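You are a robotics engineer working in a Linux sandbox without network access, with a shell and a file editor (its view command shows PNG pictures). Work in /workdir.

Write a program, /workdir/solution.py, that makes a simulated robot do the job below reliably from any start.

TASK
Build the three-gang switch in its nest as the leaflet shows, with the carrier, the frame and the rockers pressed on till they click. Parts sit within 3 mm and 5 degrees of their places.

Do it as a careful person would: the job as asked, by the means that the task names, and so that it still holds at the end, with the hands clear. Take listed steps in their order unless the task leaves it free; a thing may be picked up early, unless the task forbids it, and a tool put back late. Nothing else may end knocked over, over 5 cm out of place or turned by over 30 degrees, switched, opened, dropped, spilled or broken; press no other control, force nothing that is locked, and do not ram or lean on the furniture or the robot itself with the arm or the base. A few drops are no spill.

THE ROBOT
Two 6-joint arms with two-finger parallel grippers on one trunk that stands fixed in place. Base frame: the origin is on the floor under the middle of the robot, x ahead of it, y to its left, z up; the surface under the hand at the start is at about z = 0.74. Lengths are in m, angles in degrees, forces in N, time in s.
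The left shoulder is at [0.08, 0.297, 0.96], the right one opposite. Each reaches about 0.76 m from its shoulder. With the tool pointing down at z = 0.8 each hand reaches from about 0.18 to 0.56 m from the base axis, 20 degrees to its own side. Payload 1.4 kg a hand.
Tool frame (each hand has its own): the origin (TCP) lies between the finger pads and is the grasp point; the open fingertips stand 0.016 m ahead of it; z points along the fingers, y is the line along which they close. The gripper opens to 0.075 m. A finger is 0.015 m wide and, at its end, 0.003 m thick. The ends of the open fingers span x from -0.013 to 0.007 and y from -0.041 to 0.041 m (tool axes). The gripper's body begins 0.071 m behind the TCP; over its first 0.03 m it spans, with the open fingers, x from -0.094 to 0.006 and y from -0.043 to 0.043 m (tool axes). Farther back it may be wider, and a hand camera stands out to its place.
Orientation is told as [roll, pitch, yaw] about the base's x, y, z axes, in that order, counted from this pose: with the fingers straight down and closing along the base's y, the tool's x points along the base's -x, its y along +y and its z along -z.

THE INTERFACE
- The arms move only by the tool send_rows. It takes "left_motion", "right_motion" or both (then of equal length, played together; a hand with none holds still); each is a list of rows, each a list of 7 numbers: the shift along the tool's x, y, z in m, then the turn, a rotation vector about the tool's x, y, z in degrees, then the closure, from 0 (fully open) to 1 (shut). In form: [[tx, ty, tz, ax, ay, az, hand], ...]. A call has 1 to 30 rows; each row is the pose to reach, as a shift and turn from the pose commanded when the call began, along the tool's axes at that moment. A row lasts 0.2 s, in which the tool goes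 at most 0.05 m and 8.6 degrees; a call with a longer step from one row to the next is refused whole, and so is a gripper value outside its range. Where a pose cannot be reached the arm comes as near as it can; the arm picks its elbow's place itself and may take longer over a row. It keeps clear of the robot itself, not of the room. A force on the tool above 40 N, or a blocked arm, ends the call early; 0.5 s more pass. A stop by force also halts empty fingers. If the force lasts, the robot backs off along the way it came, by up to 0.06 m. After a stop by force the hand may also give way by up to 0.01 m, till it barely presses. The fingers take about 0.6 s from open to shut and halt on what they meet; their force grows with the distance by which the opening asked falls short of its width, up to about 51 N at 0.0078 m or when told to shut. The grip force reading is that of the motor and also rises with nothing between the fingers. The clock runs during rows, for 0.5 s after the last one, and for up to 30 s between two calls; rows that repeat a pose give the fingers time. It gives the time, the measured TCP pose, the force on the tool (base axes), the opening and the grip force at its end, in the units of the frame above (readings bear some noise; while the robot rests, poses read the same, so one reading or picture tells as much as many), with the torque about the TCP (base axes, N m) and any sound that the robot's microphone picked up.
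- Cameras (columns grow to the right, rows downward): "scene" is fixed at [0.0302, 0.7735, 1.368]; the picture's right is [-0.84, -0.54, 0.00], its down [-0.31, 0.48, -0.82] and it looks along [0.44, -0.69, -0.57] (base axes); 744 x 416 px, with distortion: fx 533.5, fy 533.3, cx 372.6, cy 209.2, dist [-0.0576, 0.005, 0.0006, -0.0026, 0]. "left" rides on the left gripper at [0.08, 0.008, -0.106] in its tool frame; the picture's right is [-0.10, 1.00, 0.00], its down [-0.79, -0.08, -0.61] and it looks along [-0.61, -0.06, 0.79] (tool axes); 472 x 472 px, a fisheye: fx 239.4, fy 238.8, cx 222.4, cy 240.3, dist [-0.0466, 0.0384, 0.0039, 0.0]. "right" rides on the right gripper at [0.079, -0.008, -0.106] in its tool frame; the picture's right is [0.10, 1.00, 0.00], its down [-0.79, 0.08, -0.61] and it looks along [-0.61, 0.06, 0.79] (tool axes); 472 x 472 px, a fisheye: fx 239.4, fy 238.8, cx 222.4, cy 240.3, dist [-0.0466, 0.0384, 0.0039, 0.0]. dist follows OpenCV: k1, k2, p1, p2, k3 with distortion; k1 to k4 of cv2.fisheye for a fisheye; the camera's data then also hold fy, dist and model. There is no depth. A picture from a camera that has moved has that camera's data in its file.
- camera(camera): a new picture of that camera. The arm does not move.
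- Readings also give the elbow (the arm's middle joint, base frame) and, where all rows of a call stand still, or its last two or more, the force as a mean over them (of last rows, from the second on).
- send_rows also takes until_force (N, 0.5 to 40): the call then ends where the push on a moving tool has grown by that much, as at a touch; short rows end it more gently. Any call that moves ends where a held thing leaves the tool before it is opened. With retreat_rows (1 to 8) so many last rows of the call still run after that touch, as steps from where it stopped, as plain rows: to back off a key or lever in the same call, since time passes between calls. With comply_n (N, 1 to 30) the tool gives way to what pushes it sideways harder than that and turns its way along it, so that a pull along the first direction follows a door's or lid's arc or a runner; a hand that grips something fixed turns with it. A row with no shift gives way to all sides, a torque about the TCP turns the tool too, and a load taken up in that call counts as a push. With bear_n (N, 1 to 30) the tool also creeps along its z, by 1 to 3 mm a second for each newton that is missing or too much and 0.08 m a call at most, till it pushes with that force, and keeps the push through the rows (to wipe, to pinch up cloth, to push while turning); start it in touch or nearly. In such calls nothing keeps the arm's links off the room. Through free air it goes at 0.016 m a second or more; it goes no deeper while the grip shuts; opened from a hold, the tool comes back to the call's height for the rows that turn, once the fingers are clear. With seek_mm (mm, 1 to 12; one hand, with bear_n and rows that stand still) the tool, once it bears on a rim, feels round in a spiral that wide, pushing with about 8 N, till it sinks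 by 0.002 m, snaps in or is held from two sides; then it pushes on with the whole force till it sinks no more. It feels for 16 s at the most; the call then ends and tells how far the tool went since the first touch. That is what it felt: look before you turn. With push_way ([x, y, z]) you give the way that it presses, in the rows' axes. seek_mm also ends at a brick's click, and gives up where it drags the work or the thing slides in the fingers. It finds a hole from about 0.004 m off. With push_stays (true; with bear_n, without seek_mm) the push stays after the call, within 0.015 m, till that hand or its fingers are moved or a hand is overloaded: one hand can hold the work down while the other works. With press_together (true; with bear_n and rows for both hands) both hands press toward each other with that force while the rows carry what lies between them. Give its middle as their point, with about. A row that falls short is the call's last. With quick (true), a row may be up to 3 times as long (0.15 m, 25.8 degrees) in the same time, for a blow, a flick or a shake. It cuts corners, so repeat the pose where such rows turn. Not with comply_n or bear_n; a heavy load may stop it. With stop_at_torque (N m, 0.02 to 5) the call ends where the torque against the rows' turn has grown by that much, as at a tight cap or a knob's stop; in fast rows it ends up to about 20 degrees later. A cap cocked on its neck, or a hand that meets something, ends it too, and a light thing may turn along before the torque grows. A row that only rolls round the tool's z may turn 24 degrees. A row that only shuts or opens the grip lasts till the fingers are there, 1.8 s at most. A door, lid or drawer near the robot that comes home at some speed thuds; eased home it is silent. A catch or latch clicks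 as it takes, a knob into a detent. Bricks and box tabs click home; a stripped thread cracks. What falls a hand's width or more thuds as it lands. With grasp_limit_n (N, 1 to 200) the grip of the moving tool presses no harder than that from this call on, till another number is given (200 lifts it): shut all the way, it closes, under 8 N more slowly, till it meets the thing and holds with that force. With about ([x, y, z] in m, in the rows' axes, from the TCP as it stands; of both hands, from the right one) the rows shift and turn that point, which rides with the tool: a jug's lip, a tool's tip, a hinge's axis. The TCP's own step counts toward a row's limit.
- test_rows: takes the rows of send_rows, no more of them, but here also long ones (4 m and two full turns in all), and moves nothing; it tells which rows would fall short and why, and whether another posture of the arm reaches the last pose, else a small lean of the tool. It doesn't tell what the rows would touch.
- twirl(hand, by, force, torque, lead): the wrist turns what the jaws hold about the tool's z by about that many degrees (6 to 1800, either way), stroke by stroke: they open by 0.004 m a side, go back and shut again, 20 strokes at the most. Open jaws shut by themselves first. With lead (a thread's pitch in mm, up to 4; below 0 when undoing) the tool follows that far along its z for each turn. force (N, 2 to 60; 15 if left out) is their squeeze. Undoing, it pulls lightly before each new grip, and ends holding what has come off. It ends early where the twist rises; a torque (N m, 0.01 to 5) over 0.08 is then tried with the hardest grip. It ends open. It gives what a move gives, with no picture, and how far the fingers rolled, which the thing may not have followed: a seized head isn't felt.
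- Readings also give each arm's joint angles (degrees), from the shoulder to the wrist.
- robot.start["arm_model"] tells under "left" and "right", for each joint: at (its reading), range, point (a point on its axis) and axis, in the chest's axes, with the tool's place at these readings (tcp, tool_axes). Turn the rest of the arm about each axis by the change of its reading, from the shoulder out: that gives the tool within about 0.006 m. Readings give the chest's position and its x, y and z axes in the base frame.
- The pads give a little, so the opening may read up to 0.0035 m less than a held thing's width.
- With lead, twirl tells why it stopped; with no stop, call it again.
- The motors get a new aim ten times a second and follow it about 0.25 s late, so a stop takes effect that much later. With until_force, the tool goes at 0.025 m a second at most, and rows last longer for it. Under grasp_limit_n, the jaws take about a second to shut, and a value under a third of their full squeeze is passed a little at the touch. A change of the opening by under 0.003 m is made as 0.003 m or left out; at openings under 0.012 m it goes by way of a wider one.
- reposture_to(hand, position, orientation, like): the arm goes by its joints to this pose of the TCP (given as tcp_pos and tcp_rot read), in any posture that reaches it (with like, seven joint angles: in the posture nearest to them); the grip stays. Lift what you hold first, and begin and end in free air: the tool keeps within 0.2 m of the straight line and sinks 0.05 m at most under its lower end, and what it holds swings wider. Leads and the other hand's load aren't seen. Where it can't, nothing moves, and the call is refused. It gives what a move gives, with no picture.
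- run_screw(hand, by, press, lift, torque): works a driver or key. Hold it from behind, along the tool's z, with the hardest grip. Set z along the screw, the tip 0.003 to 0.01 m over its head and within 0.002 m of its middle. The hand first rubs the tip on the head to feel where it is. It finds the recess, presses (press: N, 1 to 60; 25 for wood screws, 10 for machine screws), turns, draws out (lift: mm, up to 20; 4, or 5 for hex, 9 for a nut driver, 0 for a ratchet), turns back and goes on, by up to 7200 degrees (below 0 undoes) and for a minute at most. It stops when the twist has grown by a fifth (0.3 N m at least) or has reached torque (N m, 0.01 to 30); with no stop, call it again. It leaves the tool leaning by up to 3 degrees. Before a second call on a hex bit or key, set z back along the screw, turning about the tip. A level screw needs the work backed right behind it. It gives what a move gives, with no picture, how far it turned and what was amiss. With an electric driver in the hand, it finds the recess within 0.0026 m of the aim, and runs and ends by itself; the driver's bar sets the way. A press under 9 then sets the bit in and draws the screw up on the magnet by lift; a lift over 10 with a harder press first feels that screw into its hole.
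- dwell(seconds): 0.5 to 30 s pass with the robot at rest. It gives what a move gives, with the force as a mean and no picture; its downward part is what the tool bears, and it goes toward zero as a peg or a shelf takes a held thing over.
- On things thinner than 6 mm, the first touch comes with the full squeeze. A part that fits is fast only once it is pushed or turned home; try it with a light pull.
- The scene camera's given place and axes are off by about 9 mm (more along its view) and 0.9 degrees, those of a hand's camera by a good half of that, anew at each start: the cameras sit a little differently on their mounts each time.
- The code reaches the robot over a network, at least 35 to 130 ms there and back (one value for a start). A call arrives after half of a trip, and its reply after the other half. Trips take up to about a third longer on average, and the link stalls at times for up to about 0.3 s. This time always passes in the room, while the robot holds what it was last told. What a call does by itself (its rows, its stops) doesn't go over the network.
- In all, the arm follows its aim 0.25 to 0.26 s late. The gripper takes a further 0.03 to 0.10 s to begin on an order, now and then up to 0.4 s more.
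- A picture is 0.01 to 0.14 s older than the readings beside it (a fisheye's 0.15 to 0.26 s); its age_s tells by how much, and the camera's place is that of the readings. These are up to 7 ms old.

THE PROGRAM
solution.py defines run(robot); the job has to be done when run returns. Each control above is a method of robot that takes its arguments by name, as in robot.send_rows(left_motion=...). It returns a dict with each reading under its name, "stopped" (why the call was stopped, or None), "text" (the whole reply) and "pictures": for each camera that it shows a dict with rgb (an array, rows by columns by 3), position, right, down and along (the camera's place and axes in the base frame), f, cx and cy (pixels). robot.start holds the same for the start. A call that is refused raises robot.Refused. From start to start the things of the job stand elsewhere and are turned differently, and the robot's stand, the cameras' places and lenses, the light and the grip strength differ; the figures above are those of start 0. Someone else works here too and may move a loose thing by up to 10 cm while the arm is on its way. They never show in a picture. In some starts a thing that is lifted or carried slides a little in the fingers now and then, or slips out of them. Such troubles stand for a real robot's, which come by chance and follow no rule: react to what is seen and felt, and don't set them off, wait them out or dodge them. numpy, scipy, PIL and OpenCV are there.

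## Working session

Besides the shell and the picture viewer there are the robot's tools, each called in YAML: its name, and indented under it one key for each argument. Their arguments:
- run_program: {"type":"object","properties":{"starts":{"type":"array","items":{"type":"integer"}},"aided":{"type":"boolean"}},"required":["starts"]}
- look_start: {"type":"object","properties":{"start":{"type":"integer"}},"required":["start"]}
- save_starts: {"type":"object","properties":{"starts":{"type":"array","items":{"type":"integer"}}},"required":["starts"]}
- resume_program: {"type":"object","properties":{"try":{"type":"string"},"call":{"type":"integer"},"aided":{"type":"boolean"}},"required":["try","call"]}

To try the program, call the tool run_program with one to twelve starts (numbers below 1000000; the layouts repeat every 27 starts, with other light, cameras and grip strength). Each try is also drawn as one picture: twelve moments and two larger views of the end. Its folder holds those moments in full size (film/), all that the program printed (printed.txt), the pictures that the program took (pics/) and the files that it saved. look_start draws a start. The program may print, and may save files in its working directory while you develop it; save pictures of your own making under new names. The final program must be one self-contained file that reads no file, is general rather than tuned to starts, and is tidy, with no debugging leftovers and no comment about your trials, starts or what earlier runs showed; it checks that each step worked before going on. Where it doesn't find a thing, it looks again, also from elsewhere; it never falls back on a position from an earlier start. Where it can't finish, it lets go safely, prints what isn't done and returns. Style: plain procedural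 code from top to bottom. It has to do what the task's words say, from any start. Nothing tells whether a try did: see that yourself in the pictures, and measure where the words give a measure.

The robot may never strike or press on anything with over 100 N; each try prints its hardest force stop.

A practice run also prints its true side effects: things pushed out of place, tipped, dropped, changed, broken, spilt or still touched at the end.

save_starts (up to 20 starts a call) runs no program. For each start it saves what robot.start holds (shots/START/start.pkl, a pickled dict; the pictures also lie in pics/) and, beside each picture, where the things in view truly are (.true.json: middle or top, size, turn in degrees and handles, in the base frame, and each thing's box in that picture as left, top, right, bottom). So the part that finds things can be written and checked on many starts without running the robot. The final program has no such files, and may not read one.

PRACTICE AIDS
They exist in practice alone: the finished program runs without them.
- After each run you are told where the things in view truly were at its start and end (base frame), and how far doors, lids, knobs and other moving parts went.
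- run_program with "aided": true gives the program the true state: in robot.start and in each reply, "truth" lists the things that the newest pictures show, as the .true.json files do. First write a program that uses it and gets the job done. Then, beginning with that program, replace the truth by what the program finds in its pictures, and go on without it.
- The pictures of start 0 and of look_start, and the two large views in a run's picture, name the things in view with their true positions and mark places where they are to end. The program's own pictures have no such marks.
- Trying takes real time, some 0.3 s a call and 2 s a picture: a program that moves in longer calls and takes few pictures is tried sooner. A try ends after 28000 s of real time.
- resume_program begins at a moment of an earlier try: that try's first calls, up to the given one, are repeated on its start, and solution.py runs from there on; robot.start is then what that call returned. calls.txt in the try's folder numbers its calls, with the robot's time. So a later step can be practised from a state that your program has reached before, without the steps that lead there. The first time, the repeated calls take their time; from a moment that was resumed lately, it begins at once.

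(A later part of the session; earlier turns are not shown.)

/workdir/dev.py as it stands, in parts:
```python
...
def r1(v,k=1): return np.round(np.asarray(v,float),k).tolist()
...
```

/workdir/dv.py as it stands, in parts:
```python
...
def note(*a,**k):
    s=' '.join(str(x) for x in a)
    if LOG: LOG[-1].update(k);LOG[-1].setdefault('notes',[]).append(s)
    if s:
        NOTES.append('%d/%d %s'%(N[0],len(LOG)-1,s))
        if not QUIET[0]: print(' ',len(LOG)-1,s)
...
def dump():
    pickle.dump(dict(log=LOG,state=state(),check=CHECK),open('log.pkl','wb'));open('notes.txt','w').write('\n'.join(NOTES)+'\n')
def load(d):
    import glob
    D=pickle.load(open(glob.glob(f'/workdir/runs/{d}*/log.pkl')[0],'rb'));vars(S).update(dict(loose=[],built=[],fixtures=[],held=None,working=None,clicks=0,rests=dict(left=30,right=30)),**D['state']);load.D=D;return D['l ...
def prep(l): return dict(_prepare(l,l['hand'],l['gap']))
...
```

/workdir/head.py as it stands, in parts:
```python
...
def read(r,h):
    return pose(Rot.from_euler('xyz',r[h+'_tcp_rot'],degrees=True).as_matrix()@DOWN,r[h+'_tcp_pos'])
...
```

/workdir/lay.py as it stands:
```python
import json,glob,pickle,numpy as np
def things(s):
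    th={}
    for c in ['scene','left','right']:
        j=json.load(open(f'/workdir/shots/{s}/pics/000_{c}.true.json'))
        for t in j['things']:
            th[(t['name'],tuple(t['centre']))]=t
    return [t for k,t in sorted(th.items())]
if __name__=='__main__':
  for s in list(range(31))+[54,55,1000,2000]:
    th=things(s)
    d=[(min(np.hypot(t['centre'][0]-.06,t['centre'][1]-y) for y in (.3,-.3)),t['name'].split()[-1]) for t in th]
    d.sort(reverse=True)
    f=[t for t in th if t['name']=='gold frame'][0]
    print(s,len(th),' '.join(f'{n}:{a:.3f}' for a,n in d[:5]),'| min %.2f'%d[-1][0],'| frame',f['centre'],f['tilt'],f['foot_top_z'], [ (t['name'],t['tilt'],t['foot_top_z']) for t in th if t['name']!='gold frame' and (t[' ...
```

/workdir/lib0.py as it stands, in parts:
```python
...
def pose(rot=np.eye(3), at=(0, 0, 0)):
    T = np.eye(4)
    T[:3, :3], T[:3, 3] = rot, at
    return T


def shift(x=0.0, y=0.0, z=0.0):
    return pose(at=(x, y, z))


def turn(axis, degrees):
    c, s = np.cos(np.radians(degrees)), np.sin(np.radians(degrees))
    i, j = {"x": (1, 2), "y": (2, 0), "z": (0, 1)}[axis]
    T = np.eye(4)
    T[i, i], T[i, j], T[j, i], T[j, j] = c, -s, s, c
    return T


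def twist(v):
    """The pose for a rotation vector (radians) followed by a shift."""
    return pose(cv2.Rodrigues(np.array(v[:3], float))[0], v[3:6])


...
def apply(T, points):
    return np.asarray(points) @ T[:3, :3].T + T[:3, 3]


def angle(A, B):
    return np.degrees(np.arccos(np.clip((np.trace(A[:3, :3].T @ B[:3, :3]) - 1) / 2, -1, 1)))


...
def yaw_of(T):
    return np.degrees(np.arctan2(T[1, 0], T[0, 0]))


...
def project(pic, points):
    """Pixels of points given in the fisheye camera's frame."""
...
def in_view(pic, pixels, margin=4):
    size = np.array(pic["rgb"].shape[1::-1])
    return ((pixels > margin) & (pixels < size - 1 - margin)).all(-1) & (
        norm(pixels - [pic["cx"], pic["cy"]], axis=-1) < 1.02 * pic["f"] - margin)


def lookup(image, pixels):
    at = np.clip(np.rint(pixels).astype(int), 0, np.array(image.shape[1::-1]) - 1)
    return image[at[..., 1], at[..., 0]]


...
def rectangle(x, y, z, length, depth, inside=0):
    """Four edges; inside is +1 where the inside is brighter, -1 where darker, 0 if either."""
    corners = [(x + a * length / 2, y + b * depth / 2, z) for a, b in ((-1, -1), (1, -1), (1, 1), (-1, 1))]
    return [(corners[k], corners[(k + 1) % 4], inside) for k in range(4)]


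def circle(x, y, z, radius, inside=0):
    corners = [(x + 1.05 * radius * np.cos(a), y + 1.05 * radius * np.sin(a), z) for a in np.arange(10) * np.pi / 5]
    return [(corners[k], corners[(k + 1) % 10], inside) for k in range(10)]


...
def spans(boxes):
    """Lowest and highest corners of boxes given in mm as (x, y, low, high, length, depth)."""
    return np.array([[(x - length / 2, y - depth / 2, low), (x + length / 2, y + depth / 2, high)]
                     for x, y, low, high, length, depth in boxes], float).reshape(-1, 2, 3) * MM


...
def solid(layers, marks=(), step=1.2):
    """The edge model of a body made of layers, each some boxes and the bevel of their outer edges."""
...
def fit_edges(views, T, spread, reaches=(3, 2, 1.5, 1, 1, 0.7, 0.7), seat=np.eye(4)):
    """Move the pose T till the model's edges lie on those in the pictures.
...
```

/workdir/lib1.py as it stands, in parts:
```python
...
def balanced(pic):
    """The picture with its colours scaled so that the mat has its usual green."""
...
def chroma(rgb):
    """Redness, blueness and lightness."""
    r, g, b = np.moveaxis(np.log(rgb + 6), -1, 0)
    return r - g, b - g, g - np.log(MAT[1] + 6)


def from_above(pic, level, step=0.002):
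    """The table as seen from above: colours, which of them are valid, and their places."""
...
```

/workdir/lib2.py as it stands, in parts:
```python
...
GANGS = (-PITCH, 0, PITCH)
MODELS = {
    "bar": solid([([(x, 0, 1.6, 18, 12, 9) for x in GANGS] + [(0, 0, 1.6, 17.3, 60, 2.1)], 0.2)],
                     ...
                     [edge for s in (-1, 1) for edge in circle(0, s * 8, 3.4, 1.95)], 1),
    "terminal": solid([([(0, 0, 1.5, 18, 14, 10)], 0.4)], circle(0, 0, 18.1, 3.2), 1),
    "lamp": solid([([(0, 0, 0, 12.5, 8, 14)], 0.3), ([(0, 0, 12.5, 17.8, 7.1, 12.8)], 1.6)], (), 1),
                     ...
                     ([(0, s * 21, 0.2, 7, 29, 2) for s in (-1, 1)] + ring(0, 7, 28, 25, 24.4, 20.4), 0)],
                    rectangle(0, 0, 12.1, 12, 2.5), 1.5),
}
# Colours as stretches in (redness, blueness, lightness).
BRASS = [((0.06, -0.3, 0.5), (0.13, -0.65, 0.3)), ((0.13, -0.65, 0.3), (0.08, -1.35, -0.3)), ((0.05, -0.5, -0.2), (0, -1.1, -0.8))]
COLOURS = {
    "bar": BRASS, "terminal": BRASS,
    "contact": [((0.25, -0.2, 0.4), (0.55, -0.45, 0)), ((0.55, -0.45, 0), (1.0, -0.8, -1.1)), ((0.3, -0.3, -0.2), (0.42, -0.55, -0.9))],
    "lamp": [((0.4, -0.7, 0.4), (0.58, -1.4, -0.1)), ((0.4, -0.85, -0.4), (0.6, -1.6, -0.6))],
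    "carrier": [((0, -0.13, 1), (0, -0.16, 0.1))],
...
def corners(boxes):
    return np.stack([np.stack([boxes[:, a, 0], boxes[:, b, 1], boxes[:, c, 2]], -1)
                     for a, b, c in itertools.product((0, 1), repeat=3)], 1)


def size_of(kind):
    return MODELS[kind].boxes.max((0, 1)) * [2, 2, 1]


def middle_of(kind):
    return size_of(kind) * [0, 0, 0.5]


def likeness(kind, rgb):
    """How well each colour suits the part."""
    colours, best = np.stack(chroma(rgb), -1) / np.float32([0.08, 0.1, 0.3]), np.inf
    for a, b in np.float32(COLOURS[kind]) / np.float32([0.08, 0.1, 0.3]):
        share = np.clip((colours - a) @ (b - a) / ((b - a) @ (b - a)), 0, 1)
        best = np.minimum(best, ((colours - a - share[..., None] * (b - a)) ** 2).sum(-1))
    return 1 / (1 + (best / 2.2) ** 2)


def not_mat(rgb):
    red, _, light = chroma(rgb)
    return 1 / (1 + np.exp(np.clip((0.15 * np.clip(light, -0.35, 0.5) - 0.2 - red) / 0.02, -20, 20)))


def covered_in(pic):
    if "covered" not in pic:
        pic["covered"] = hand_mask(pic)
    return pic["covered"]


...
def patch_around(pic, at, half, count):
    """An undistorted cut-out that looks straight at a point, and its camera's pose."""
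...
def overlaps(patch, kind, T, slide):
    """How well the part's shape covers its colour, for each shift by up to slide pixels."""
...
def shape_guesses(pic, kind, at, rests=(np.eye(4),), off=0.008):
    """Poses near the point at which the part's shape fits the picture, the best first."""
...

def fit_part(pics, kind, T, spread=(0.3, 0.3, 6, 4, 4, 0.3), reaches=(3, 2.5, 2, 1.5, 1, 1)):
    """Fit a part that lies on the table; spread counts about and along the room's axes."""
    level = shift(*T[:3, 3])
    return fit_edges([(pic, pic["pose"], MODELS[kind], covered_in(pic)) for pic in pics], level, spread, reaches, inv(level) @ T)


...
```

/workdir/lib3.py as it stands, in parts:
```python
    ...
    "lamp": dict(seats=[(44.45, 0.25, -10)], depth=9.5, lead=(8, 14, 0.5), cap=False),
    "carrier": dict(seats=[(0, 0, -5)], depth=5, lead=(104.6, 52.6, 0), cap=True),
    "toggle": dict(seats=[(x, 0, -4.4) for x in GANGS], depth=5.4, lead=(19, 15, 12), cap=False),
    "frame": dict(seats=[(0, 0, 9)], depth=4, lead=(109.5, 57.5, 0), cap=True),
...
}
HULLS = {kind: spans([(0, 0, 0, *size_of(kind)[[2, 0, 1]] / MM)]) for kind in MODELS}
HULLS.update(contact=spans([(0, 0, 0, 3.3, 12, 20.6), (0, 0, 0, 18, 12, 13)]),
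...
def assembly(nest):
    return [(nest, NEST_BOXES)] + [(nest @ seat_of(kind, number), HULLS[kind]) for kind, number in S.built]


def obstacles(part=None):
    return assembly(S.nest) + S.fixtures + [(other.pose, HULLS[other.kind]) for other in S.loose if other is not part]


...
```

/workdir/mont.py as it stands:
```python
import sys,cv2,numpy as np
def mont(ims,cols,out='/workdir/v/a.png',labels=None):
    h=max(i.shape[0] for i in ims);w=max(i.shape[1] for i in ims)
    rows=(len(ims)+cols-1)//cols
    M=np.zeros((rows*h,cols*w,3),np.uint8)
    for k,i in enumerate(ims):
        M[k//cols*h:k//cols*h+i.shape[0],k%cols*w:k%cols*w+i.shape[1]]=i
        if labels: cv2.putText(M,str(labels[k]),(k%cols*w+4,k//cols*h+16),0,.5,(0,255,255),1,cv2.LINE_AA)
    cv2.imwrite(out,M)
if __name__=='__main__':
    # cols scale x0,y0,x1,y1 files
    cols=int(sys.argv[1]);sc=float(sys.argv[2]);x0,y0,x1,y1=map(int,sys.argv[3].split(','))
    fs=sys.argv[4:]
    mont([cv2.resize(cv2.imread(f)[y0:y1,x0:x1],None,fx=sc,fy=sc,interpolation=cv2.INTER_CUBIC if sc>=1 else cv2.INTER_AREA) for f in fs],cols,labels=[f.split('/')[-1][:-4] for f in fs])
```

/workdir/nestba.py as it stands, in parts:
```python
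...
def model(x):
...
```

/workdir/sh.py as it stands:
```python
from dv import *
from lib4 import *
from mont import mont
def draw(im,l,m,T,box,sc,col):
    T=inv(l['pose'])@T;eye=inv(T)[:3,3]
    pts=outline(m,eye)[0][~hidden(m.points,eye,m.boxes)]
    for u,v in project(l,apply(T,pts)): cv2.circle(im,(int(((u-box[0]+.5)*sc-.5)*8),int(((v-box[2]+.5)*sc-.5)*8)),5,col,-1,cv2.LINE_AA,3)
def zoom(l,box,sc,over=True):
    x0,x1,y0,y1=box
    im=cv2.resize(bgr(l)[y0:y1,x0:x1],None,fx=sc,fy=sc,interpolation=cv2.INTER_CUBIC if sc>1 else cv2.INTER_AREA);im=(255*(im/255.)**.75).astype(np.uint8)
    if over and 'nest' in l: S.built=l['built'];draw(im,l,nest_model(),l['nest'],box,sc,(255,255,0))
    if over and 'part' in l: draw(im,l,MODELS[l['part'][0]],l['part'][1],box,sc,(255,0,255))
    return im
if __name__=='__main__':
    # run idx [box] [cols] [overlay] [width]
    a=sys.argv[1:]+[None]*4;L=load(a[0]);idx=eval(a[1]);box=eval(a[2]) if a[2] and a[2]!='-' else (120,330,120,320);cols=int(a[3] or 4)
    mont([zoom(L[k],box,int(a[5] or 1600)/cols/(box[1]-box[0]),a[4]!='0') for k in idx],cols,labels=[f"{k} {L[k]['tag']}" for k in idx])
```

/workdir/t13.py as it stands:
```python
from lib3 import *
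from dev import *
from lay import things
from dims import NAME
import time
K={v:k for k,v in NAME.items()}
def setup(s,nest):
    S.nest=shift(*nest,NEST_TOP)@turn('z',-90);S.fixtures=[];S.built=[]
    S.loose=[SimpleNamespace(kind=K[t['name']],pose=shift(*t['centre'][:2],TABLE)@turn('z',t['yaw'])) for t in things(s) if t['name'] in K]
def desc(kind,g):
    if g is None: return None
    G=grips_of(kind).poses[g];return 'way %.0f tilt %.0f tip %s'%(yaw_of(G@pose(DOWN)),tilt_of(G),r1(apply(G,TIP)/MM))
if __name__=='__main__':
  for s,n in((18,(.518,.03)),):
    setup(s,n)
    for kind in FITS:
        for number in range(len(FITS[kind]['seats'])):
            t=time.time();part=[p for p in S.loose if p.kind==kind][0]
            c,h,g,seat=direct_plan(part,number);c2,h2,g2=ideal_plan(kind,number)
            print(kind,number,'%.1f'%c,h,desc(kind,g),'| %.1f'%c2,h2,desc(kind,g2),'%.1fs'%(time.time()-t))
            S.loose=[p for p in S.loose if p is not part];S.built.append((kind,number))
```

```bash
cd /workdir; cat > t17.py <<'E'
from sh import *
def pics_of(s):
    L=load(f'026_start{s}')
    P=[prep(l) for l in L if l['tag']!='calibrate_camera']
    return P
if __name__=='__main__':
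  ims=[]
  for s in(56,57,61,64,65,68):
    P=pics_of(s);num=0;den=1e-9
    for p in P:
        rgb,valid,pl=from_above(p,TABLE+.012)
        d=pl-p['pose'][:3,3];w=valid*(-d[...,2]/norm(d,axis=2))**6/norm(d,axis=2)**4
        num=num+rgb*w[...,None];den=den+w
    im=np.clip(num/den[...,None],0,255).astype(np.uint8)[...,::-1]
    ims.append(cv2.resize(np.ascontiguousarray(im.transpose(1,0,2)[::-1,::-1]),None,fx=1.2,fy=1.2))
  mont(ims,2)
E
time python t17.py
```

```text
real	0m7.738s
user	0m7.484s
sys	0m0.410s
```

View /workdir/v/a.png

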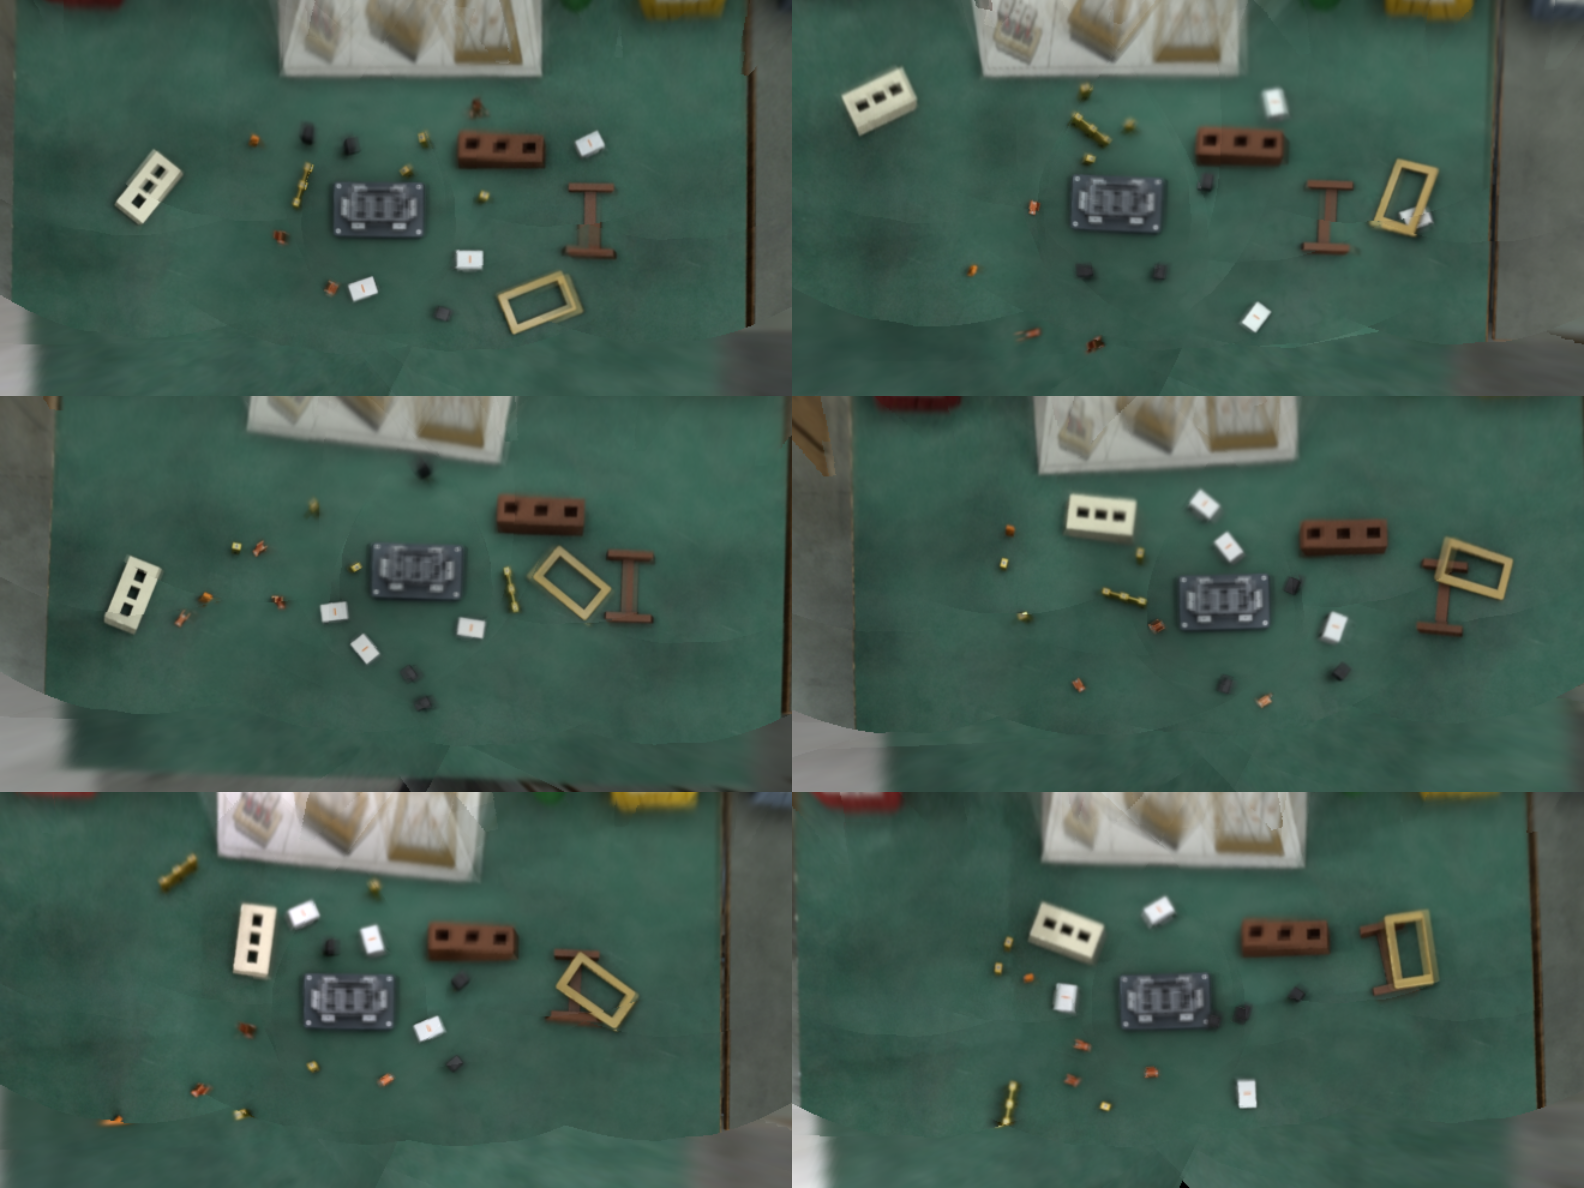

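```bash
cd /workdir; cat > t18.py <<'E'
from t17 import *
P=pics_of(56);ims=[]
for c,hs in(((.618,-.17),(.022,0)),((.508,-.32),(.014,0))):
  c=np.array(c)
  Q=sorted(P,key=lambda p:norm(p['pose'][:2,3]-c))[:3]
  for p in Q:
    x,y=np.meshgrid(np.arange(80,-80,-1/3.2)*MM+c[0],np.arange(80,-80,-1/3.2)*MM+c[1],indexing='ij')
    pl=np.dstack([x,y,np.full_like(x,TABLE+hs[0])]);px=project(p,apply(inv(p['pose']),pl))
    im=cv2.remap(bgr(p),px.astype(np.float32),None,cv2.INTER_CUBIC)
    for k in range(0,512,32):
        im[k,::4]=255;im[::4,k]=255
    ims.append(im);print(r1((p['pose'][:3,3]-[*c,TABLE])/MM))
    m=(np.abs(x-c[0])<.02)&(np.abs(y-c[1])<.05 if hs[0]>.02 else np.abs(y-c[1])<.006)
    print(np.percentile(np.stack(chroma(cv2.remap(balanced(p),px.astype(np.float32),None,1)),-1)[m],[20,50,80],axis=0).round(2).tolist())
mont(ims,3)
E
python t18.py
```

```text
[-109.3, 22.9, 131.8]
[[0.0, 0.0, -2.75], [0.0, 0.0, -2.75], [0.0, 0.0, -2.75]]
[-106.7, 66.2, 180.2]
[[0.0, 0.0, -2.75], [0.0, 0.0, -2.75], [0.0, 0.0, -2.75]]
[-144.2, -120.7, 234.9]
[[-0.28, -0.31, -0.66], [0.36, -0.28, -0.29], [0.39, -0.18, -0.16]]
[-34.2, 29.3, 234.9]
[[0.22, -0.16, -0.17], [0.26, -0.15, -0.12], [0.26, -0.14, -0.1]]
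[0.7, 172.9, 131.8]
[[0.0, 0.0, -2.75], [0.0, 0.0, -2.75], [0.0, 0.0, -2.75]]
[-68.1, -168.7, 242.4]
[[-0.45, -0.18, -0.2], [-0.4, -0.16, -0.1], [-0.17, -0.14, -0.06]]
```

View /workdir/v/a.png

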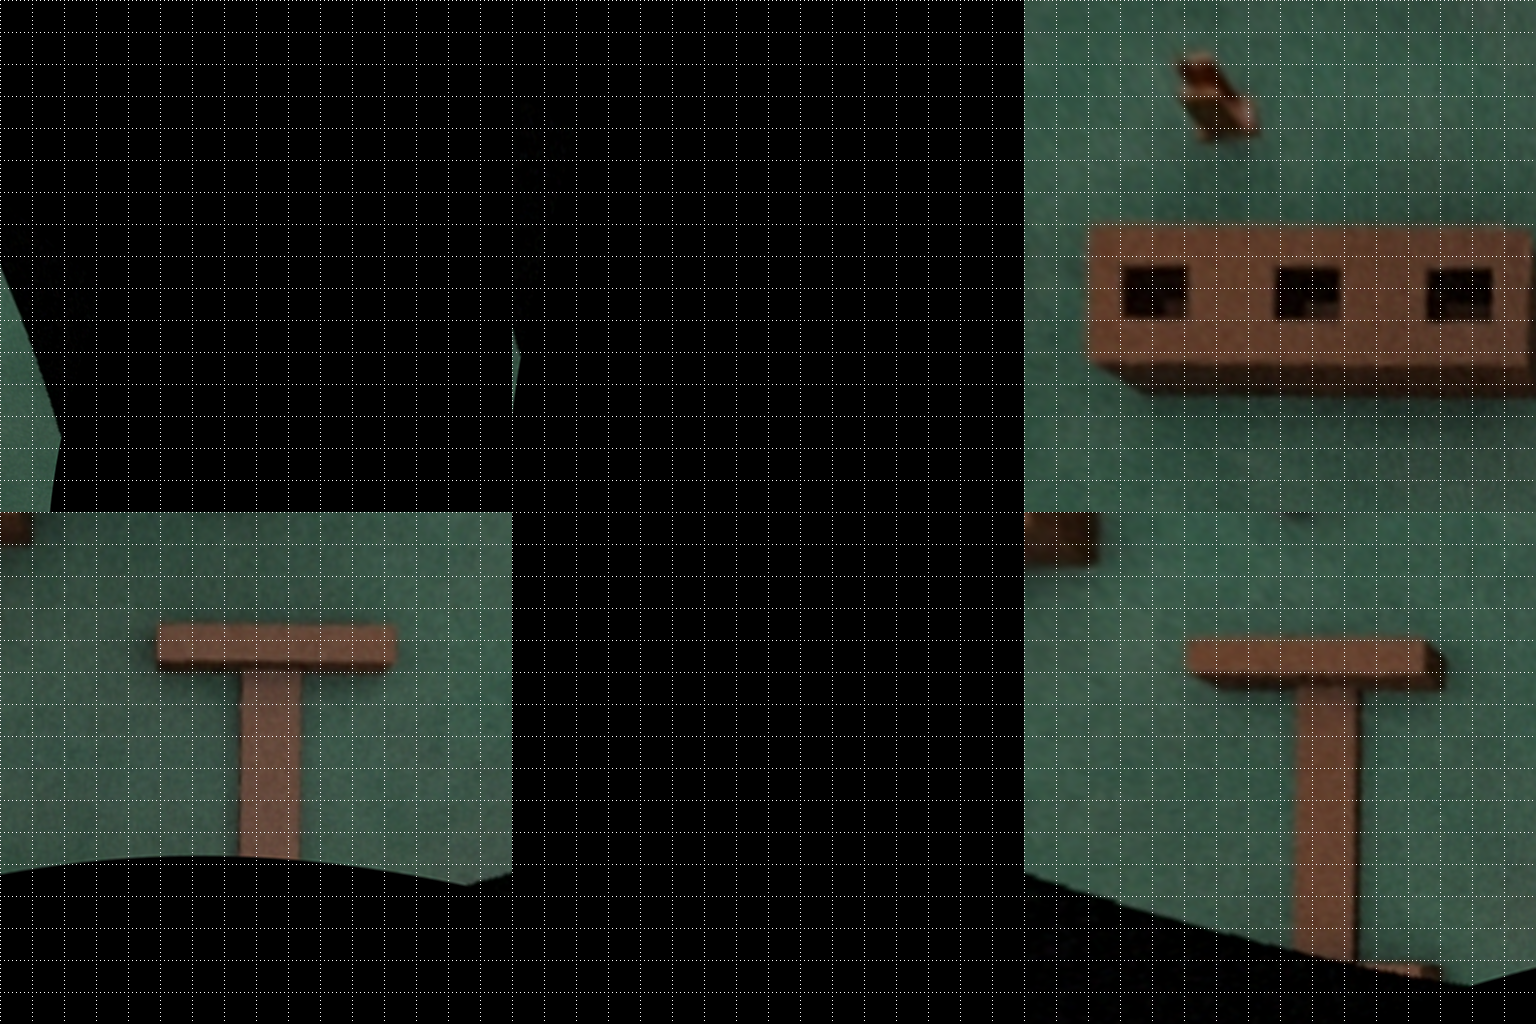

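```bash
cd /workdir; python - <<'E'
s=open('lib2.py').read()
s=s.replace('''                    rectangle(0, 0, 12.1, 12, 2.5), 1.5),
}''','''                    rectangle(0, 0, 12.1, 12, 2.5), 1.5),
    "holder": solid([([(0, 0, 0, 22, 140, 44)], 0)], [edge for x in (-48, 0, 48) for edge in rectangle(x, 0, 22.1, 20.5, 16.5)], 3),
    "rest": solid([([(s * 52, 0, 0, 14, 12, 76) for s in (-1, 1)] + [(0, 0, 0, 4, 92, 20)], 0)], (), 3),
}
HULLS = {kind: spans([(0, 0, 0, *model.boxes.max((0, 1))[[2, 0, 1]] * [1, 2, 2] / MM)]) for kind, model in MODELS.items()}
HULLS.update({kind: MODELS[kind].boxes for kind in ("toggle", "frame", "rest")},
             contact=spans([(0, 0, 0, 3.3, 12, 20.6), (0, 0, 0, 18, 12, 13)]))
NEST_BOXES = spans([HOUSING_BOX, (0, 0, -24, -13, 150, 92), (0, 0, -14, -6.6, 125, 30), (0, 0, -14, -6.6, 90, 73)])''')
s=s.replace('''circle(0, 0, 18.1, 3.2), 1),''','''circle(0, 0, 18.1, 3.2) + WIRE_HOLES, 1),''')
s=s.replace('''MODELS = {''','''WIRE_HOLES = [((a[0], side * 5.1, a[1]), (b[0], side * 5.1, b[1]), 0) for side in (-1, 1) for a, b, _ in circle(0, 6, 0, 2.3)]
MODELS = {''',1)
s=s.replace('''COLOURS = {
    "bar": BRASS, "terminal": BRASS,''','''BROWN = [((0.2, -0.1, 0.1), (0.42, -0.3, -0.3)), ((0.42, -0.3, -0.3), (0.4, -0.5, -1.3))]
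COLOURS = {
    "bar": BRASS, "terminal": BRASS, "holder": BROWN, "rest": BROWN,''')
i=s.index('def fit_part')
s=s[:i]+'''LYING, PROPPED = (0.3, 0.3, 6, 4, 4, 0.3), (8, 8, 6, 4, 4, 6)


def fit_part(pics, kind, T, spread=LYING, reaches=(3, 2.5, 2, 1.5, 1, 1)):
    """Fit a part near the pose T; spread counts about and along the room's axes."""
    level = shift(*centre_of(kind, T))
    return fit_edges([(pic, pic["pose"], MODELS[kind], covered_in(pic)) for pic in pics], level, spread, reaches, inv(level) @ T)


def shape_score(pic, kind, T):
    patch = patch_around(pic, centre_of(kind, T), 0.575 * norm(size_of(kind)) + 0.008, 96)
    return float(overlaps(patch, kind, T, 0)[0, 0])


def locate(pics, kind, at, rests=(np.eye(4),), off=0.008, spread=LYING):
    """The part near a point, with a score from 0 to 1 for how well its shape and edges fit."""
    best, tried = SimpleNamespace(kind=kind, pose=shift(*at[:2], TABLE), score=0.0), []
    for score, number, T in shape_guesses(pics[0], kind, at, rests, off):
        if len(tried) == 3 + len(rests) or (tried and score < tried[0][0] - 0.15):
            break
        if any(n == number and min(angle(T, U), angle(T @ turn("z", 180), U)) < 20 for _, n, U in tried):
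            continue
        tried.append((score, number, T))
        T, edges = fit_part(pics, kind, T, spread, (3, 2.5, 2, 1.5, 1, 1) if spread is LYING else (8, 8, 6, 6, 4, 4, 3, 3, 2, 1.5, 1, 1))
        score = (np.mean([shape_score(pic, kind, T) for pic in pics]) + edges) / 2
        if score > best.score:
            best.pose, best.score = T, score
    return best


@functools.cache
def rests_of(kind):
    """The ways in which the part can lie on a level surface, the upright one first."""
    boxes = HULLS[kind]
    points, volumes = corners(boxes).reshape(-1, 3), np.prod(boxes[:, 1] - boxes[:, 0], axis=1)
    weight, hull, rests = volumes @ boxes.mean(1) / volumes.sum(), ConvexHull(points), [np.eye(4)]
    for plane in hull.equations:
        down = plane[:3] * (1 if plane[0] + plane[1] > 0 else [-1, -1, 1])
        foot = weight - plane[:3] * (plane[:3] @ weight + plane[3])
        stable = (hull.equations[:, :3] @ foot + hull.equations[:, 3]).max() < 1e-6
        if stable and all(rest[2, :3] @ down > -0.98 for rest in rests):
            axis = np.cross(down, (0, 0, -1)) + [1e-9, 0, 0]
            T = twist(np.r_[axis / norm(axis) * np.arccos(np.clip(-down[2], -1, 1)), 0, 0, 0])
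            if -plane[3] - plane[:3] @ weight < 0.015 or not rests:
                rests.append(shift(z=-apply(T, points)[:, 2].min()) @ T)
    return rests


def recognise(pics, kind, at, off=0.008):
    """The same, also trying other ways of lying if the part does not fit as standing on the table."""
    best = locate(pics, kind, at, off=off)
    if kind == "frame" and best.score < 0.85:
        other = locate(pics, kind, at, (np.eye(4), shift(z=0.01)), off, PROPPED)
        best = other if other.score > best.score + 0.04 else best
    if best.score < 0.62 and kind not in FIXTURES:
        other = locate(pics, kind, at, rests_of(kind), off)
        best = other if other.score > best.score + 0.04 else best
    return best


# ---------------------------------------------------------------- surveying the table

FIXTURES = ("holder", "rest")
COUNTS = dict(holder=1, carrier=1, frame=1, rest=1, rocker=3, bar=1, toggle=3, contact=3, terminal=3, lamp=1)


def view_worth(pic, places):
    """Near and steep views are the best."""
    way = places - pic["pose"][:3, 3]
    return way[..., 2] ** 4 / (way ** 2).sum(-1) ** 4


def best_views(pics, at, radius):
    ring = at + radius * np.array([(0, 0, 0), (1, 0, 0), (-1, 0, 0), (0, 1, 0), (0, -1, 0)])

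    def worth(pic):
        pixels = project(pic, apply(inv(pic["pose"]), ring))
        return view_worth(pic, at) * np.mean(in_view(pic, pixels) & ~lookup(covered_in(pic), pixels)) ** 12

    return sorted(pics, key=worth, reverse=True)


def footprint(places, T, boxes, margin):
    mask = np.zeros(places.shape[:2], np.uint8)
    for box in apply(T, corners(boxes + [[-margin], [margin]])):
        cv2.fillConvexPoly(mask, cv2.convexHull(np.rint((box[:, :2] - places[0, 0, :2]) / 0.002).astype(np.int32)), 1)
    return mask > 0


def spots_of(evidence, places, kind):
    """The places with most of a part's colour."""
    side = int(norm(size_of(kind)[:2]) / 0.002 * 0.8) | 1
    amount, spots = cv2.GaussianBlur(cv2.blur(evidence, (side, side)), (0, 0), side / 5), []
    while len(spots) < COUNTS[kind] + 4 and amount.max() > 0.04:
        v, u = np.unravel_index(amount.argmax(), amount.shape)
        spots.append(places[v, u])
        cv2.circle(amount, (int(u), int(v)), side, 0, -1)
    return spots


def survey(pics):
    """Find all loose parts and the fixtures in pictures of the whole table."""
    total, weight = 0, 1e-9
    for pic in pics:
        rgb, valid, places = from_above(pic, TABLE + 0.012)
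        worth = valid * view_worth(pic, places)
        total, weight = total + rgb * worth[..., None], weight + worth
    rgb = np.float32(total / weight[..., None])
    things = np.float32(not_mat(rgb))
    beyond = cv2.morphologyEx(np.uint8(things > 0.5), cv2.MORPH_OPEN, np.ones((9, 61)))
    beyond[:, -1] = things[:, -1] > 0.5
    beyond = (beyond | cv2.morphologyEx(np.uint8(things > 0.5), cv2.MORPH_OPEN, np.ones((101, 5)))) > 0
    beyond &= ~footprint(places, S.nest, NEST_BOXES, 0.03)
    S.places, S.room = places, cv2.distanceTransform(np.uint8(~beyond), cv2.DIST_L2, 3) * 0.002
    things[(S.room < 0.004) | footprint(places, S.nest, NEST_BOXES, 0.003)] = 0
    found = []
    for kinds in (("holder", "carrier", "frame"), ("rest", "rocker", "bar"), ("toggle", "contact", "terminal", "lamp")):
        offers = []
        for kind in kinds:
            radius = norm(size_of(kind)[:2]) / 2
            for at in spots_of(things * likeness(kind, rgb), places, kind) if missing(kind, found) else []:
                offers.append(recognise(best_views(pics, at, radius)[:1], kind, at, 0.008 + radius / 4))
                note("offer", kind, r1(at[:2], 3), "%.2f" % offers[-1].score)
        for part in sorted(offers, key=lambda part: -part.score):
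            mask = footprint(places, part.pose, HULLS[part.kind], 0)
            if missing(part.kind, found) and part.score > 0.42 and things[mask].mean() > 0.25:
                things[footprint(places, part.pose, HULLS[part.kind], 0.003)] = 0
                found.append(part)
    S.loose = [part for part in found if part.kind not in FIXTURES]
    S.fixtures = [part for part in found if part.kind in FIXTURES]


def missing(kind, parts):
    return COUNTS[kind] - sum(part.kind == kind for part in parts) - sum(built == kind for built, _ in S.built)
'''
s=s.replace('''def likeness(''','''def centre_of(kind, T):
    return apply(T, middle_of(kind))


def likeness(''')
open('lib2.py','w').write(s)
s=open('lib3.py').read()
i,j=s.index('HULLS = {'),s.index('TIP = ')
s=s[:i]+s[j:]
s=s.replace("assembly(S.nest) + S.fixtures + [(other.pose, HULLS[other.kind]) for other in S.loose if other is not part]","assembly(S.nest) + [(other.pose, HULLS[other.kind]) for other in S.loose + S.fixtures if other is not part]")
s=s.replace("(0, 0, -5)], depth=5","(0, 0, -4)], depth=4").replace("(x, 0, -4.4)","(x, 0, -4)").replace("depth=5.4","depth=5.8")
open('lib3.py','w').write(s)
E
cat > t18.py <<'E'
from t17 import *
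from t13 import K,things
import time,pickle
QUIET[0]=True
for k in COUNTS: print(k,[(round(angle(r,np.eye(4))),r1(r[2,:3])) for r in rests_of(k)])
for s in eval(sys.argv[1]):
    P=pics_of(s);t=time.time();NOTES.clear();survey(P);t=time.time()-t
    out=[]
    for th in things(s%27):
        if th['name'] not in K: continue
        k=K[th['name']];c=[p for p in S.loose if p.kind==k]
        p=min(c,key=lambda p:norm(p.pose[:2,3]-th['centre'][:2])) if c else None
        d=(centre_of(k,p.pose)-th['centre'])/MM if p else None
        if p is None or norm(d)>15: out.append('MISS %s %s'%(k,th['centre']));continue
        dy=(yaw_of(p.pose)-th['yaw']+90)%180-90;ti=np.degrees(np.arccos(min(1,p.pose[2,2])))
        if abs(dy)>8 or abs(ti-th['tilt'])>2 or p.score<.6 or norm(d)>9 or th['tilt']: out.append('%s %s s%.2f d%s yaw%.0f tilt%.0f/%s'%(k,th['centre'][:2],p.score,r1(d,0),dy,ti,th['tilt']))
    print(s,'%.1fs'%t,len(S.loose),[(f.kind,r1(f.pose[:2,3],3),round(yaw_of(f.pose)),round(f.score,2)) for f in S.fixtures]);print('   ','\n    '.join(out))
    if len(sys.argv)>2: print('\n'.join(NOTES))
    pickle.dump({k:v for k,v in vars(S).items() if k not in('robot','reply')},open(f'sv{s}.pkl','wb'))
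E
python t18.py "56,57,58,61,64,65,68,72,74,77"
```

```text
holder [(0, [0.0, 0.0, 1.0]), (180, [0.0, 0.0, -1.0])]
carrier [(0, [0.0, 0.0, 1.0]), (180, [0.0, 0.0, -1.0])]
frame [(0, [0.0, 0.0, 1.0]), (180, [0.0, 0.0, -1.0])]
rest [(0, [0.0, 0.0, 1.0]), (180, [0.0, 0.0, -1.0])]
rocker [(0, [0.0, 0.0, 1.0]), (90, [-1.0, 0.0, 0.0]), (180, [0.0, 0.0, -1.0])]
bar [(0, [0.0, 0.0, 1.0]), (90, [0.0, -1.0, 0.0]), (180, [0.0, 0.0, -1.0])]
toggle [(0, [0.0, 0.0, 1.0]), (65, [0.0, -0.9, 0.4]), (65, [-0.9, 0.0, 0.4]), (90, [-1.0, 0.0, 0.0]), (90, [0.0, -1.0, 0.0]), (180, [0.0, 0.0, -1.0])]
contact [(0, [0.0, 0.0, 1.0]), (180, [0.0, 0.0, -1.0]), (104, [0.0, -1.0, -0.3]), (90, [-1.0, 0.0, 0.0])]
terminal [(0, [0.0, 0.0, 1.0]), (90, [0.0, -1.0, 0.0]), (90, [-1.0, 0.0, 0.0]), (180, [0.0, 0.0, -1.0])]
lamp [(0, [0.0, 0.0, 1.0]), (90, [0.0, -1.0, 0.0]), (90, [-1.0, 0.0, 0.0]), (180, [0.0, 0.0, -1.0])]
56 8.9s 16 [('holder', [0.606, -0.178], 89, np.float64(0.86))]
    frame [0.367, -0.237] s0.80 d[-11.0, -2.0, -0.0] yaw-0 tilt0/0
    toggle [0.345, -0.078] s0.75 d[-10.0, -1.0, -0.0] yaw-1 tilt0/0
    toggle [0.633, 0.148] s0.58 d[-7.0, 1.0, -0.0] yaw-2 tilt0/0
    MISS terminal [0.539, -0.143, 0.749]
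    MISS terminal [0.581, -0.017, 0.749]
    MISS terminal [0.635, -0.045, 0.749]
    MISS contact [0.691, -0.13, 0.749]
    rocker [0.436, -0.121] s0.84 d[-12.0, -3.0, -0.0] yaw0 tilt0/0
    MISS rocker [0.634, -0.317, 0.746]
57 11.0s 16 [('holder', [0.614, -0.089], 88, np.float64(0.86)), ('rest', [0.496, -0.245], -2, np.float64(0.74))]
    MISS bar [0.637, 0.178, 0.749]
    MISS frame [0.545, -0.348, 0.751]
    lamp [0.401, 0.364] s0.79 d[8.0, -8.0, -0.0] yaw-10 tilt0/0
    toggle [0.552, -0.019] s0.66 d[-4.0, -12.0, -0.0] yaw-3 tilt0/0
    MISS terminal [0.588, 0.18, 0.749]
    MISS terminal [0.646, 0.113, 0.749]
    MISS terminal [0.701, 0.189, 0.749]
    contact [0.29, 0.272] s0.72 d[11.0, -3.0, 0.0] yaw-6 tilt0/0
    contact [0.507, 0.266] s0.77 d[8.0, -11.0, 0.0] yaw-2 tilt0/0
    MISS carrier [0.674, 0.531, 0.749]
    MISS rocker [0.511, -0.364, 0.746]
    MISS rocker [0.697, -0.122, 0.746]
58 9.1s 16 [('holder', [0.621, -0.178], 90, np.float64(0.86)), ('rest', [0.507, -0.328], -1, np.float64(0.83))]
    terminal [0.685, 0.209] s0.78 d[5.0, 1.0, 0.0] yaw8 tilt0/0
    contact [0.406, 0.128] s0.84 d[8.0, -3.0, 0.0] yaw-1 tilt0/0
61 10.1s 15 [('holder', [0.658, -0.245], 88, np.float64(0.87))]
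    MISS bar [0.541, -0.176, 0.749]
    MISS frame [0.56, -0.274, 0.744]
    lamp [0.518, 0.325] s0.78 d[3.0, -9.0, -0.0] yaw-9 tilt0/0
    toggle [0.395, -0.016] s0.76 d[2.0, -10.0, -0.0] yaw-2 tilt0/0
    MISS toggle [0.731, -0.028, 0.753]
    MISS terminal [0.568, 0.084, 0.749]
    MISS terminal [0.6, 0.28, 0.749]
    MISS terminal [0.669, 0.154, 0.749]
    contact [0.487, 0.363] s0.82 d[4.0, -9.0, -0.0] yaw-1 tilt0/0
    MISS contact [0.512, 0.208, 0.749]
    contact [0.602, 0.238] s0.82 d[4.0, -14.0, -0.0] yaw-3 tilt0/0
    carrier [0.521, 0.45] s0.89 d[7.0, -11.0, -0.0] yaw-2 tilt0/0
    rocker [0.434, 0.063] s0.94 d[4.0, -13.0, -0.0] yaw-2 tilt0/0
    rocker [0.475, -0.114] s0.92 d[-2.0, -12.0, -0.0] yaw-2 tilt0/0
    rocker [0.494, 0.116] s0.87 d[6.0, -14.0, -0.0] yaw-1 tilt0/0
64 8.5s 16 [('holder', [0.623, -0.261], 91, np.float64(0.88)), ('rest', [0.524, -0.426], 174, np.float64(0.76))]
    bar [0.527, 0.095] s0.74 d[-4.0, 10.0, -0.0] yaw1 tilt0/0
    frame [0.559, -0.489] s0.84 d[11.0, 10.0, -1.0] yaw2 tilt6/7
    MISS lamp [0.646, 0.279, 0.749]
    terminal [0.5, 0.261] s0.72 d[-9.0, 10.0, 0.0] yaw-2 tilt0/0
    MISS terminal [0.588, 0.291, 0.749]
    terminal [0.597, 0.067] s0.85 d[-5.0, 11.0, 0.0] yaw3 tilt0/0
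    MISS carrier [0.663, 0.129, 0.749]
    rocker [0.609, -0.079] s0.87 d[-1.0, 12.0, -0.0] yaw2 tilt0/0
    rocker [0.682, -0.041] s0.89 d[-3.0, 13.0, 0.0] yaw1 tilt0/0
65 11.0s 15 [('holder', [0.609, -0.127], 90, np.float64(0.89))]
    frame [0.54, -0.327] s0.85 d[-12.0, -5.0, -1.0] yaw-1 tilt9/9
    lamp [0.314, 0.462] s0.82 d[-2.0, 4.0, -0.0] yaw50 tilt0/0
    toggle [0.413, -0.095] s0.74 d[-10.0, -4.0, -0.0] yaw-0 tilt0/0
    toggle [0.546, -0.102] s0.73 d[-8.0, -6.0, -0.0] yaw0 tilt0/0
    toggle [0.601, 0.115] s0.56 d[-7.0, -5.0, -0.0] yaw-2 tilt0/0
    MISS terminal [0.406, 0.138, 0.749]
    terminal [0.705, 0.04] s0.66 d[-0.0, -14.0, -4.0] yaw6 tilt90/0
    MISS carrier [0.616, 0.236, 0.749]
68 9.8s 16 [('holder', [0.614, -0.166], 92, np.float64(0.86))]
    bar [0.354, 0.291] s0.81 d[-14.0, 3.0, 0.0] yaw1 tilt0/0
    MISS lamp [0.562, 0.252, 0.749]
    MISS terminal [0.578, 0.302, 0.749]
    MISS terminal [0.62, 0.284, 0.749]
    contact [0.39, 0.191] s0.73 d[-11.0, 4.0, 0.0] yaw-0 tilt0/0
    contact [0.448, 0.173] s0.73 d[-11.0, 6.0, 0.0] yaw6 tilt0/0
    MISS carrier [0.636, 0.188, 0.749]
    MISS rocker [0.528, 0.193, 0.746]
    rocker [0.672, 0.036] s0.85 d[-9.0, 10.0, -0.0] yaw2 tilt0/0
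72 10.7s 16 [('holder', [0.61, -0.186], 89, np.float64(0.79)), ('rest', [0.495, -0.338], -1, np.float64(0.77))]
    MISS toggle [0.625, -0.279, 0.753]
    toggle [0.65, -0.013] s0.59 d[-3.0, -5.0, -0.0] yaw-0 tilt0/0
    MISS terminal [0.488, 0.373, 0.749]
    MISS terminal [0.541, 0.411, 0.749]
    MISS terminal [0.588, -0.064, 0.749]
    contact [0.352, -0.023] s0.78 d[-3.0, -5.0, 0.0] yaw-0 tilt180/0
    rocker [0.531, -0.107] s0.82 d[-4.0, -11.0, -0.0] yaw-2 tilt0/0
    MISS rocker [0.739, -0.214, 0.746]
74 9.0s 16 [('holder', [0.619, -0.168], 90, np.float64(0.88)), ('rest', [0.508, -0.319], 0, np.float64(0.83))]
    toggle [0.708, -0.011] s0.54 d[-1.0, 1.0, -0.0] yaw-1 tilt0/0
    toggle [0.712, -0.327] s0.58 d[1.0, 3.0, -0.0] yaw-0 tilt0/0
    terminal [0.498, 0.331] s0.77 d[-6.0, 9.0, 0.0] yaw6 tilt0/0
    carrier [0.54, 0.447] s0.90 d[-6.0, 7.0, -0.0] yaw1 tilt0/0
77 11.1s 16 [('holder', [0.616, -0.169], 91, np.float64(0.87)), ('rest', [0.503, -0.32], 0, np.float64(0.83))]
    bar [0.436, 0.296] s0.76 d[-9.0, 9.0, -0.0] yaw0 tilt0/0
    toggle [0.689, -0.142] s0.51 d[-4.0, 1.0, -0.0] yaw-2 tilt0/0
    terminal [0.363, 0.325] s0.76 d[-9.0, 8.0, -0.0] yaw-6 tilt0/0
    terminal [0.593, 0.193] s0.69 d[-5.0, 9.0, -0.0] yaw4 tilt0/0
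    carrier [0.616, 0.369] s0.92 d[-7.0, 9.0, -0.0] yaw0 tilt0/0/workdir/lib2.py:272: RuntimeWarning: Mean of empty slice.
  if missing(part.kind, found) and part.score > 0.42 and things[mask].mean() > 0.25:
numpy/_core/_methods.py:144: RuntimeWarning: invalid value encountered in divide
  ret = ret.dtype.type(ret / rcount)
```

```bash
cd /workdir; cat > t18.py <<'E'
from t17 import *
from t13 import K,things
import time,pickle
QUIET[0]=True
for s in eval(sys.argv[1]):
    P=pics_of(s);t=time.time();NOTES.clear();survey(P);t=time.time()-t
    out=[];M=[]
    for th in things(s%27):
        if th['name'] not in K: continue
        k=K[th['name']];c=[p for p in S.loose if p.kind==k]
        p=min(c,key=lambda p:norm(p.pose[:2,3]-th['centre'][:2])) if c else None
        if p is None or norm(centre_of(k,p.pose)-th['centre'])>.035: out.append('MISS %s %s'%(k,th['centre']))
        else: M.append((th,p))
    A=np.array([centre_of(p.kind,p.pose)[:2] for _,p in M]);B=np.array([th['centre'][:2] for th,_ in M])
    f=lambda v:(A-A.mean(0))@turn('z',v[2])[:2,:2].T+A.mean(0)+v[:2]-B
    v=least_squares(lambda v:f(v).ravel()/MM,[0,0,0],loss='soft_l1').x
    for (th,p),d in zip(M,f(v)/MM):
        dy=(yaw_of(p.pose)+v[2]-th['yaw']+90)%180-90;ti=np.degrees(np.arccos(min(1,p.pose[2,2])))
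        if abs(dy)>10 or abs(ti-th['tilt'])>2 or p.score<.55 or norm(d)>7 or th['tilt']: out.append('%s %s s%.2f d%s yaw%.0f tilt%.0f/%s'%(p.kind,th['centre'][:2],p.score,r1(d,0),dy,ti,th['tilt']))
    print(s,'%.1fs'%t,len(S.loose),'gauge',r1(v*[1e3,1e3,1]),'rms %.1f'%np.sqrt((f(v)**2).mean()*2e6),[(f.kind,round(float(f.score),2)) for f in S.fixtures],'; '.join(out))
    if len(sys.argv)>2: print('\n'.join(n for n in NOTES if sys.argv[2] in n))
    pickle.dump({k:v for k,v in vars(S).items() if k not in('robot','reply')},open(f'sv{s}.pkl','wb'))
E
python t18.py "56,57,58,61,64,65,68,72,74,77" " rest" 2>/dev/null
```

```text
56 9.8s 16 gauge [8.0, 2.4, 0.8] rms 3.1 [('holder', 0.86)] MISS terminal [0.539, -0.143, 0.749]; MISS terminal [0.581, -0.017, 0.749]; MISS terminal [0.635, -0.045, 0.749]
0/-1 offer rest [0.648, -0.154] 0.19
57 11.4s 16 gauge [-1.3, 10.8, 2.1] rms 3.7 [('holder', 0.86), ('rest', 0.74)] MISS terminal [0.588, 0.18, 0.749]; MISS terminal [0.646, 0.113, 0.749]; MISS terminal [0.701, 0.189, 0.749]; frame [0.545, -0.348] s0.85 d[2.0, -4.0] yaw-1 tilt12/11; rocker [0.697, -0.122] s0.71 d[-2.0, -7.0] yaw2 tilt0/0
0/-1 offer rest [0.498, -0.238] 0.74
0/-1 offer rest [0.63, -0.086] 0.26
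58 9.3s 16 gauge [-5.9, 3.6, 0.3] rms 3.1 [('holder', 0.86), ('rest', 0.83)] 
0/-1 offer rest [0.51, -0.326] 0.83
0/-1 offer rest [0.4, -0.328] 0.00
61 9.7s 15 gauge [-1.6, 12.9, 1.1] rms 3.7 [('holder', 0.87)] MISS toggle [0.731, -0.028, 0.753]; bar [0.541, -0.176] s0.72 d[-4.0, -7.0] yaw-1 tilt0/0; terminal [0.669, 0.154] s0.74 d[-1.0, 0.0] yaw5 tilt180/0
0/-1 offer rest [0.68, -0.234] 0.32
64 8.5s 16 gauge [2.4, -9.5, -1.4] rms 2.2 [('holder', 0.88), ('rest', 0.76)] frame [0.559, -0.489] s0.84 d[1.0, -0.0] yaw0 tilt6/7
0/-1 offer rest [0.52, -0.424] 0.76
65 10.9s 15 gauge [6.4, 2.3, 0.7] rms 3.9 [('holder', 0.89)] MISS terminal [0.406, 0.138, 0.749]; MISS carrier [0.616, 0.236, 0.749]; frame [0.54, -0.327] s0.85 d[-0.0, -3.0] yaw-0 tilt9/9; lamp [0.314, 0.462] s0.82 d[-0.0, 4.0] yaw50 tilt0/0; terminal [0.705, 0.04] s0.66 d[7.0, -9.0] yaw7 tilt90/0
0/-1 offer rest [0.612, -0.112] 0.26
68 9.6s 16 gauge [8.1, -7.0, -1.6] rms 2.8 [('holder', 0.86)] 
0/-1 offer rest [0.638, -0.142] 0.21
0/-1 offer rest [0.616, -0.3] 0.15
72 9.9s 16 gauge [2.9, 6.8, 1.0] rms 4.3 [('holder', 0.79), ('rest', 0.77)] MISS terminal [0.488, 0.373, 0.749]; MISS terminal [0.541, 0.411, 0.749]; MISS terminal [0.588, -0.064, 0.749]; contact [0.352, -0.023] s0.78 d[0.0, -1.0] yaw1 tilt180/0; rocker [0.739, -0.214] s0.62 d[-6.0, -8.0] yaw-1 tilt0/0
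0/-1 offer rest [0.498, -0.334] 0.77
74 8.6s 16 gauge [0.7, -1.4, -0.6] rms 3.3 [('holder', 0.88), ('rest', 0.83)] toggle [0.708, -0.011] s0.54 d[-1.0, -2.0] yaw-2 tilt0/0; terminal [0.498, 0.331] s0.77 d[-2.0, 8.0] yaw5 tilt0/0
0/-1 offer rest [0.504, -0.318] 0.83
77 10.6s 16 gauge [3.7, -4.3, -0.2] rms 4.2 [('holder', 0.87), ('rest', 0.83)] bar [0.436, 0.296] s0.76 d[-5.0, 5.0] yaw0 tilt0/0; toggle [0.689, -0.142] s0.51 d[-1.0, -4.0] yaw-2 tilt0/0
0/-1 offer rest [0.64, -0.148] 0.19
0/-1 offer rest [0.498, -0.318] 0.83
```

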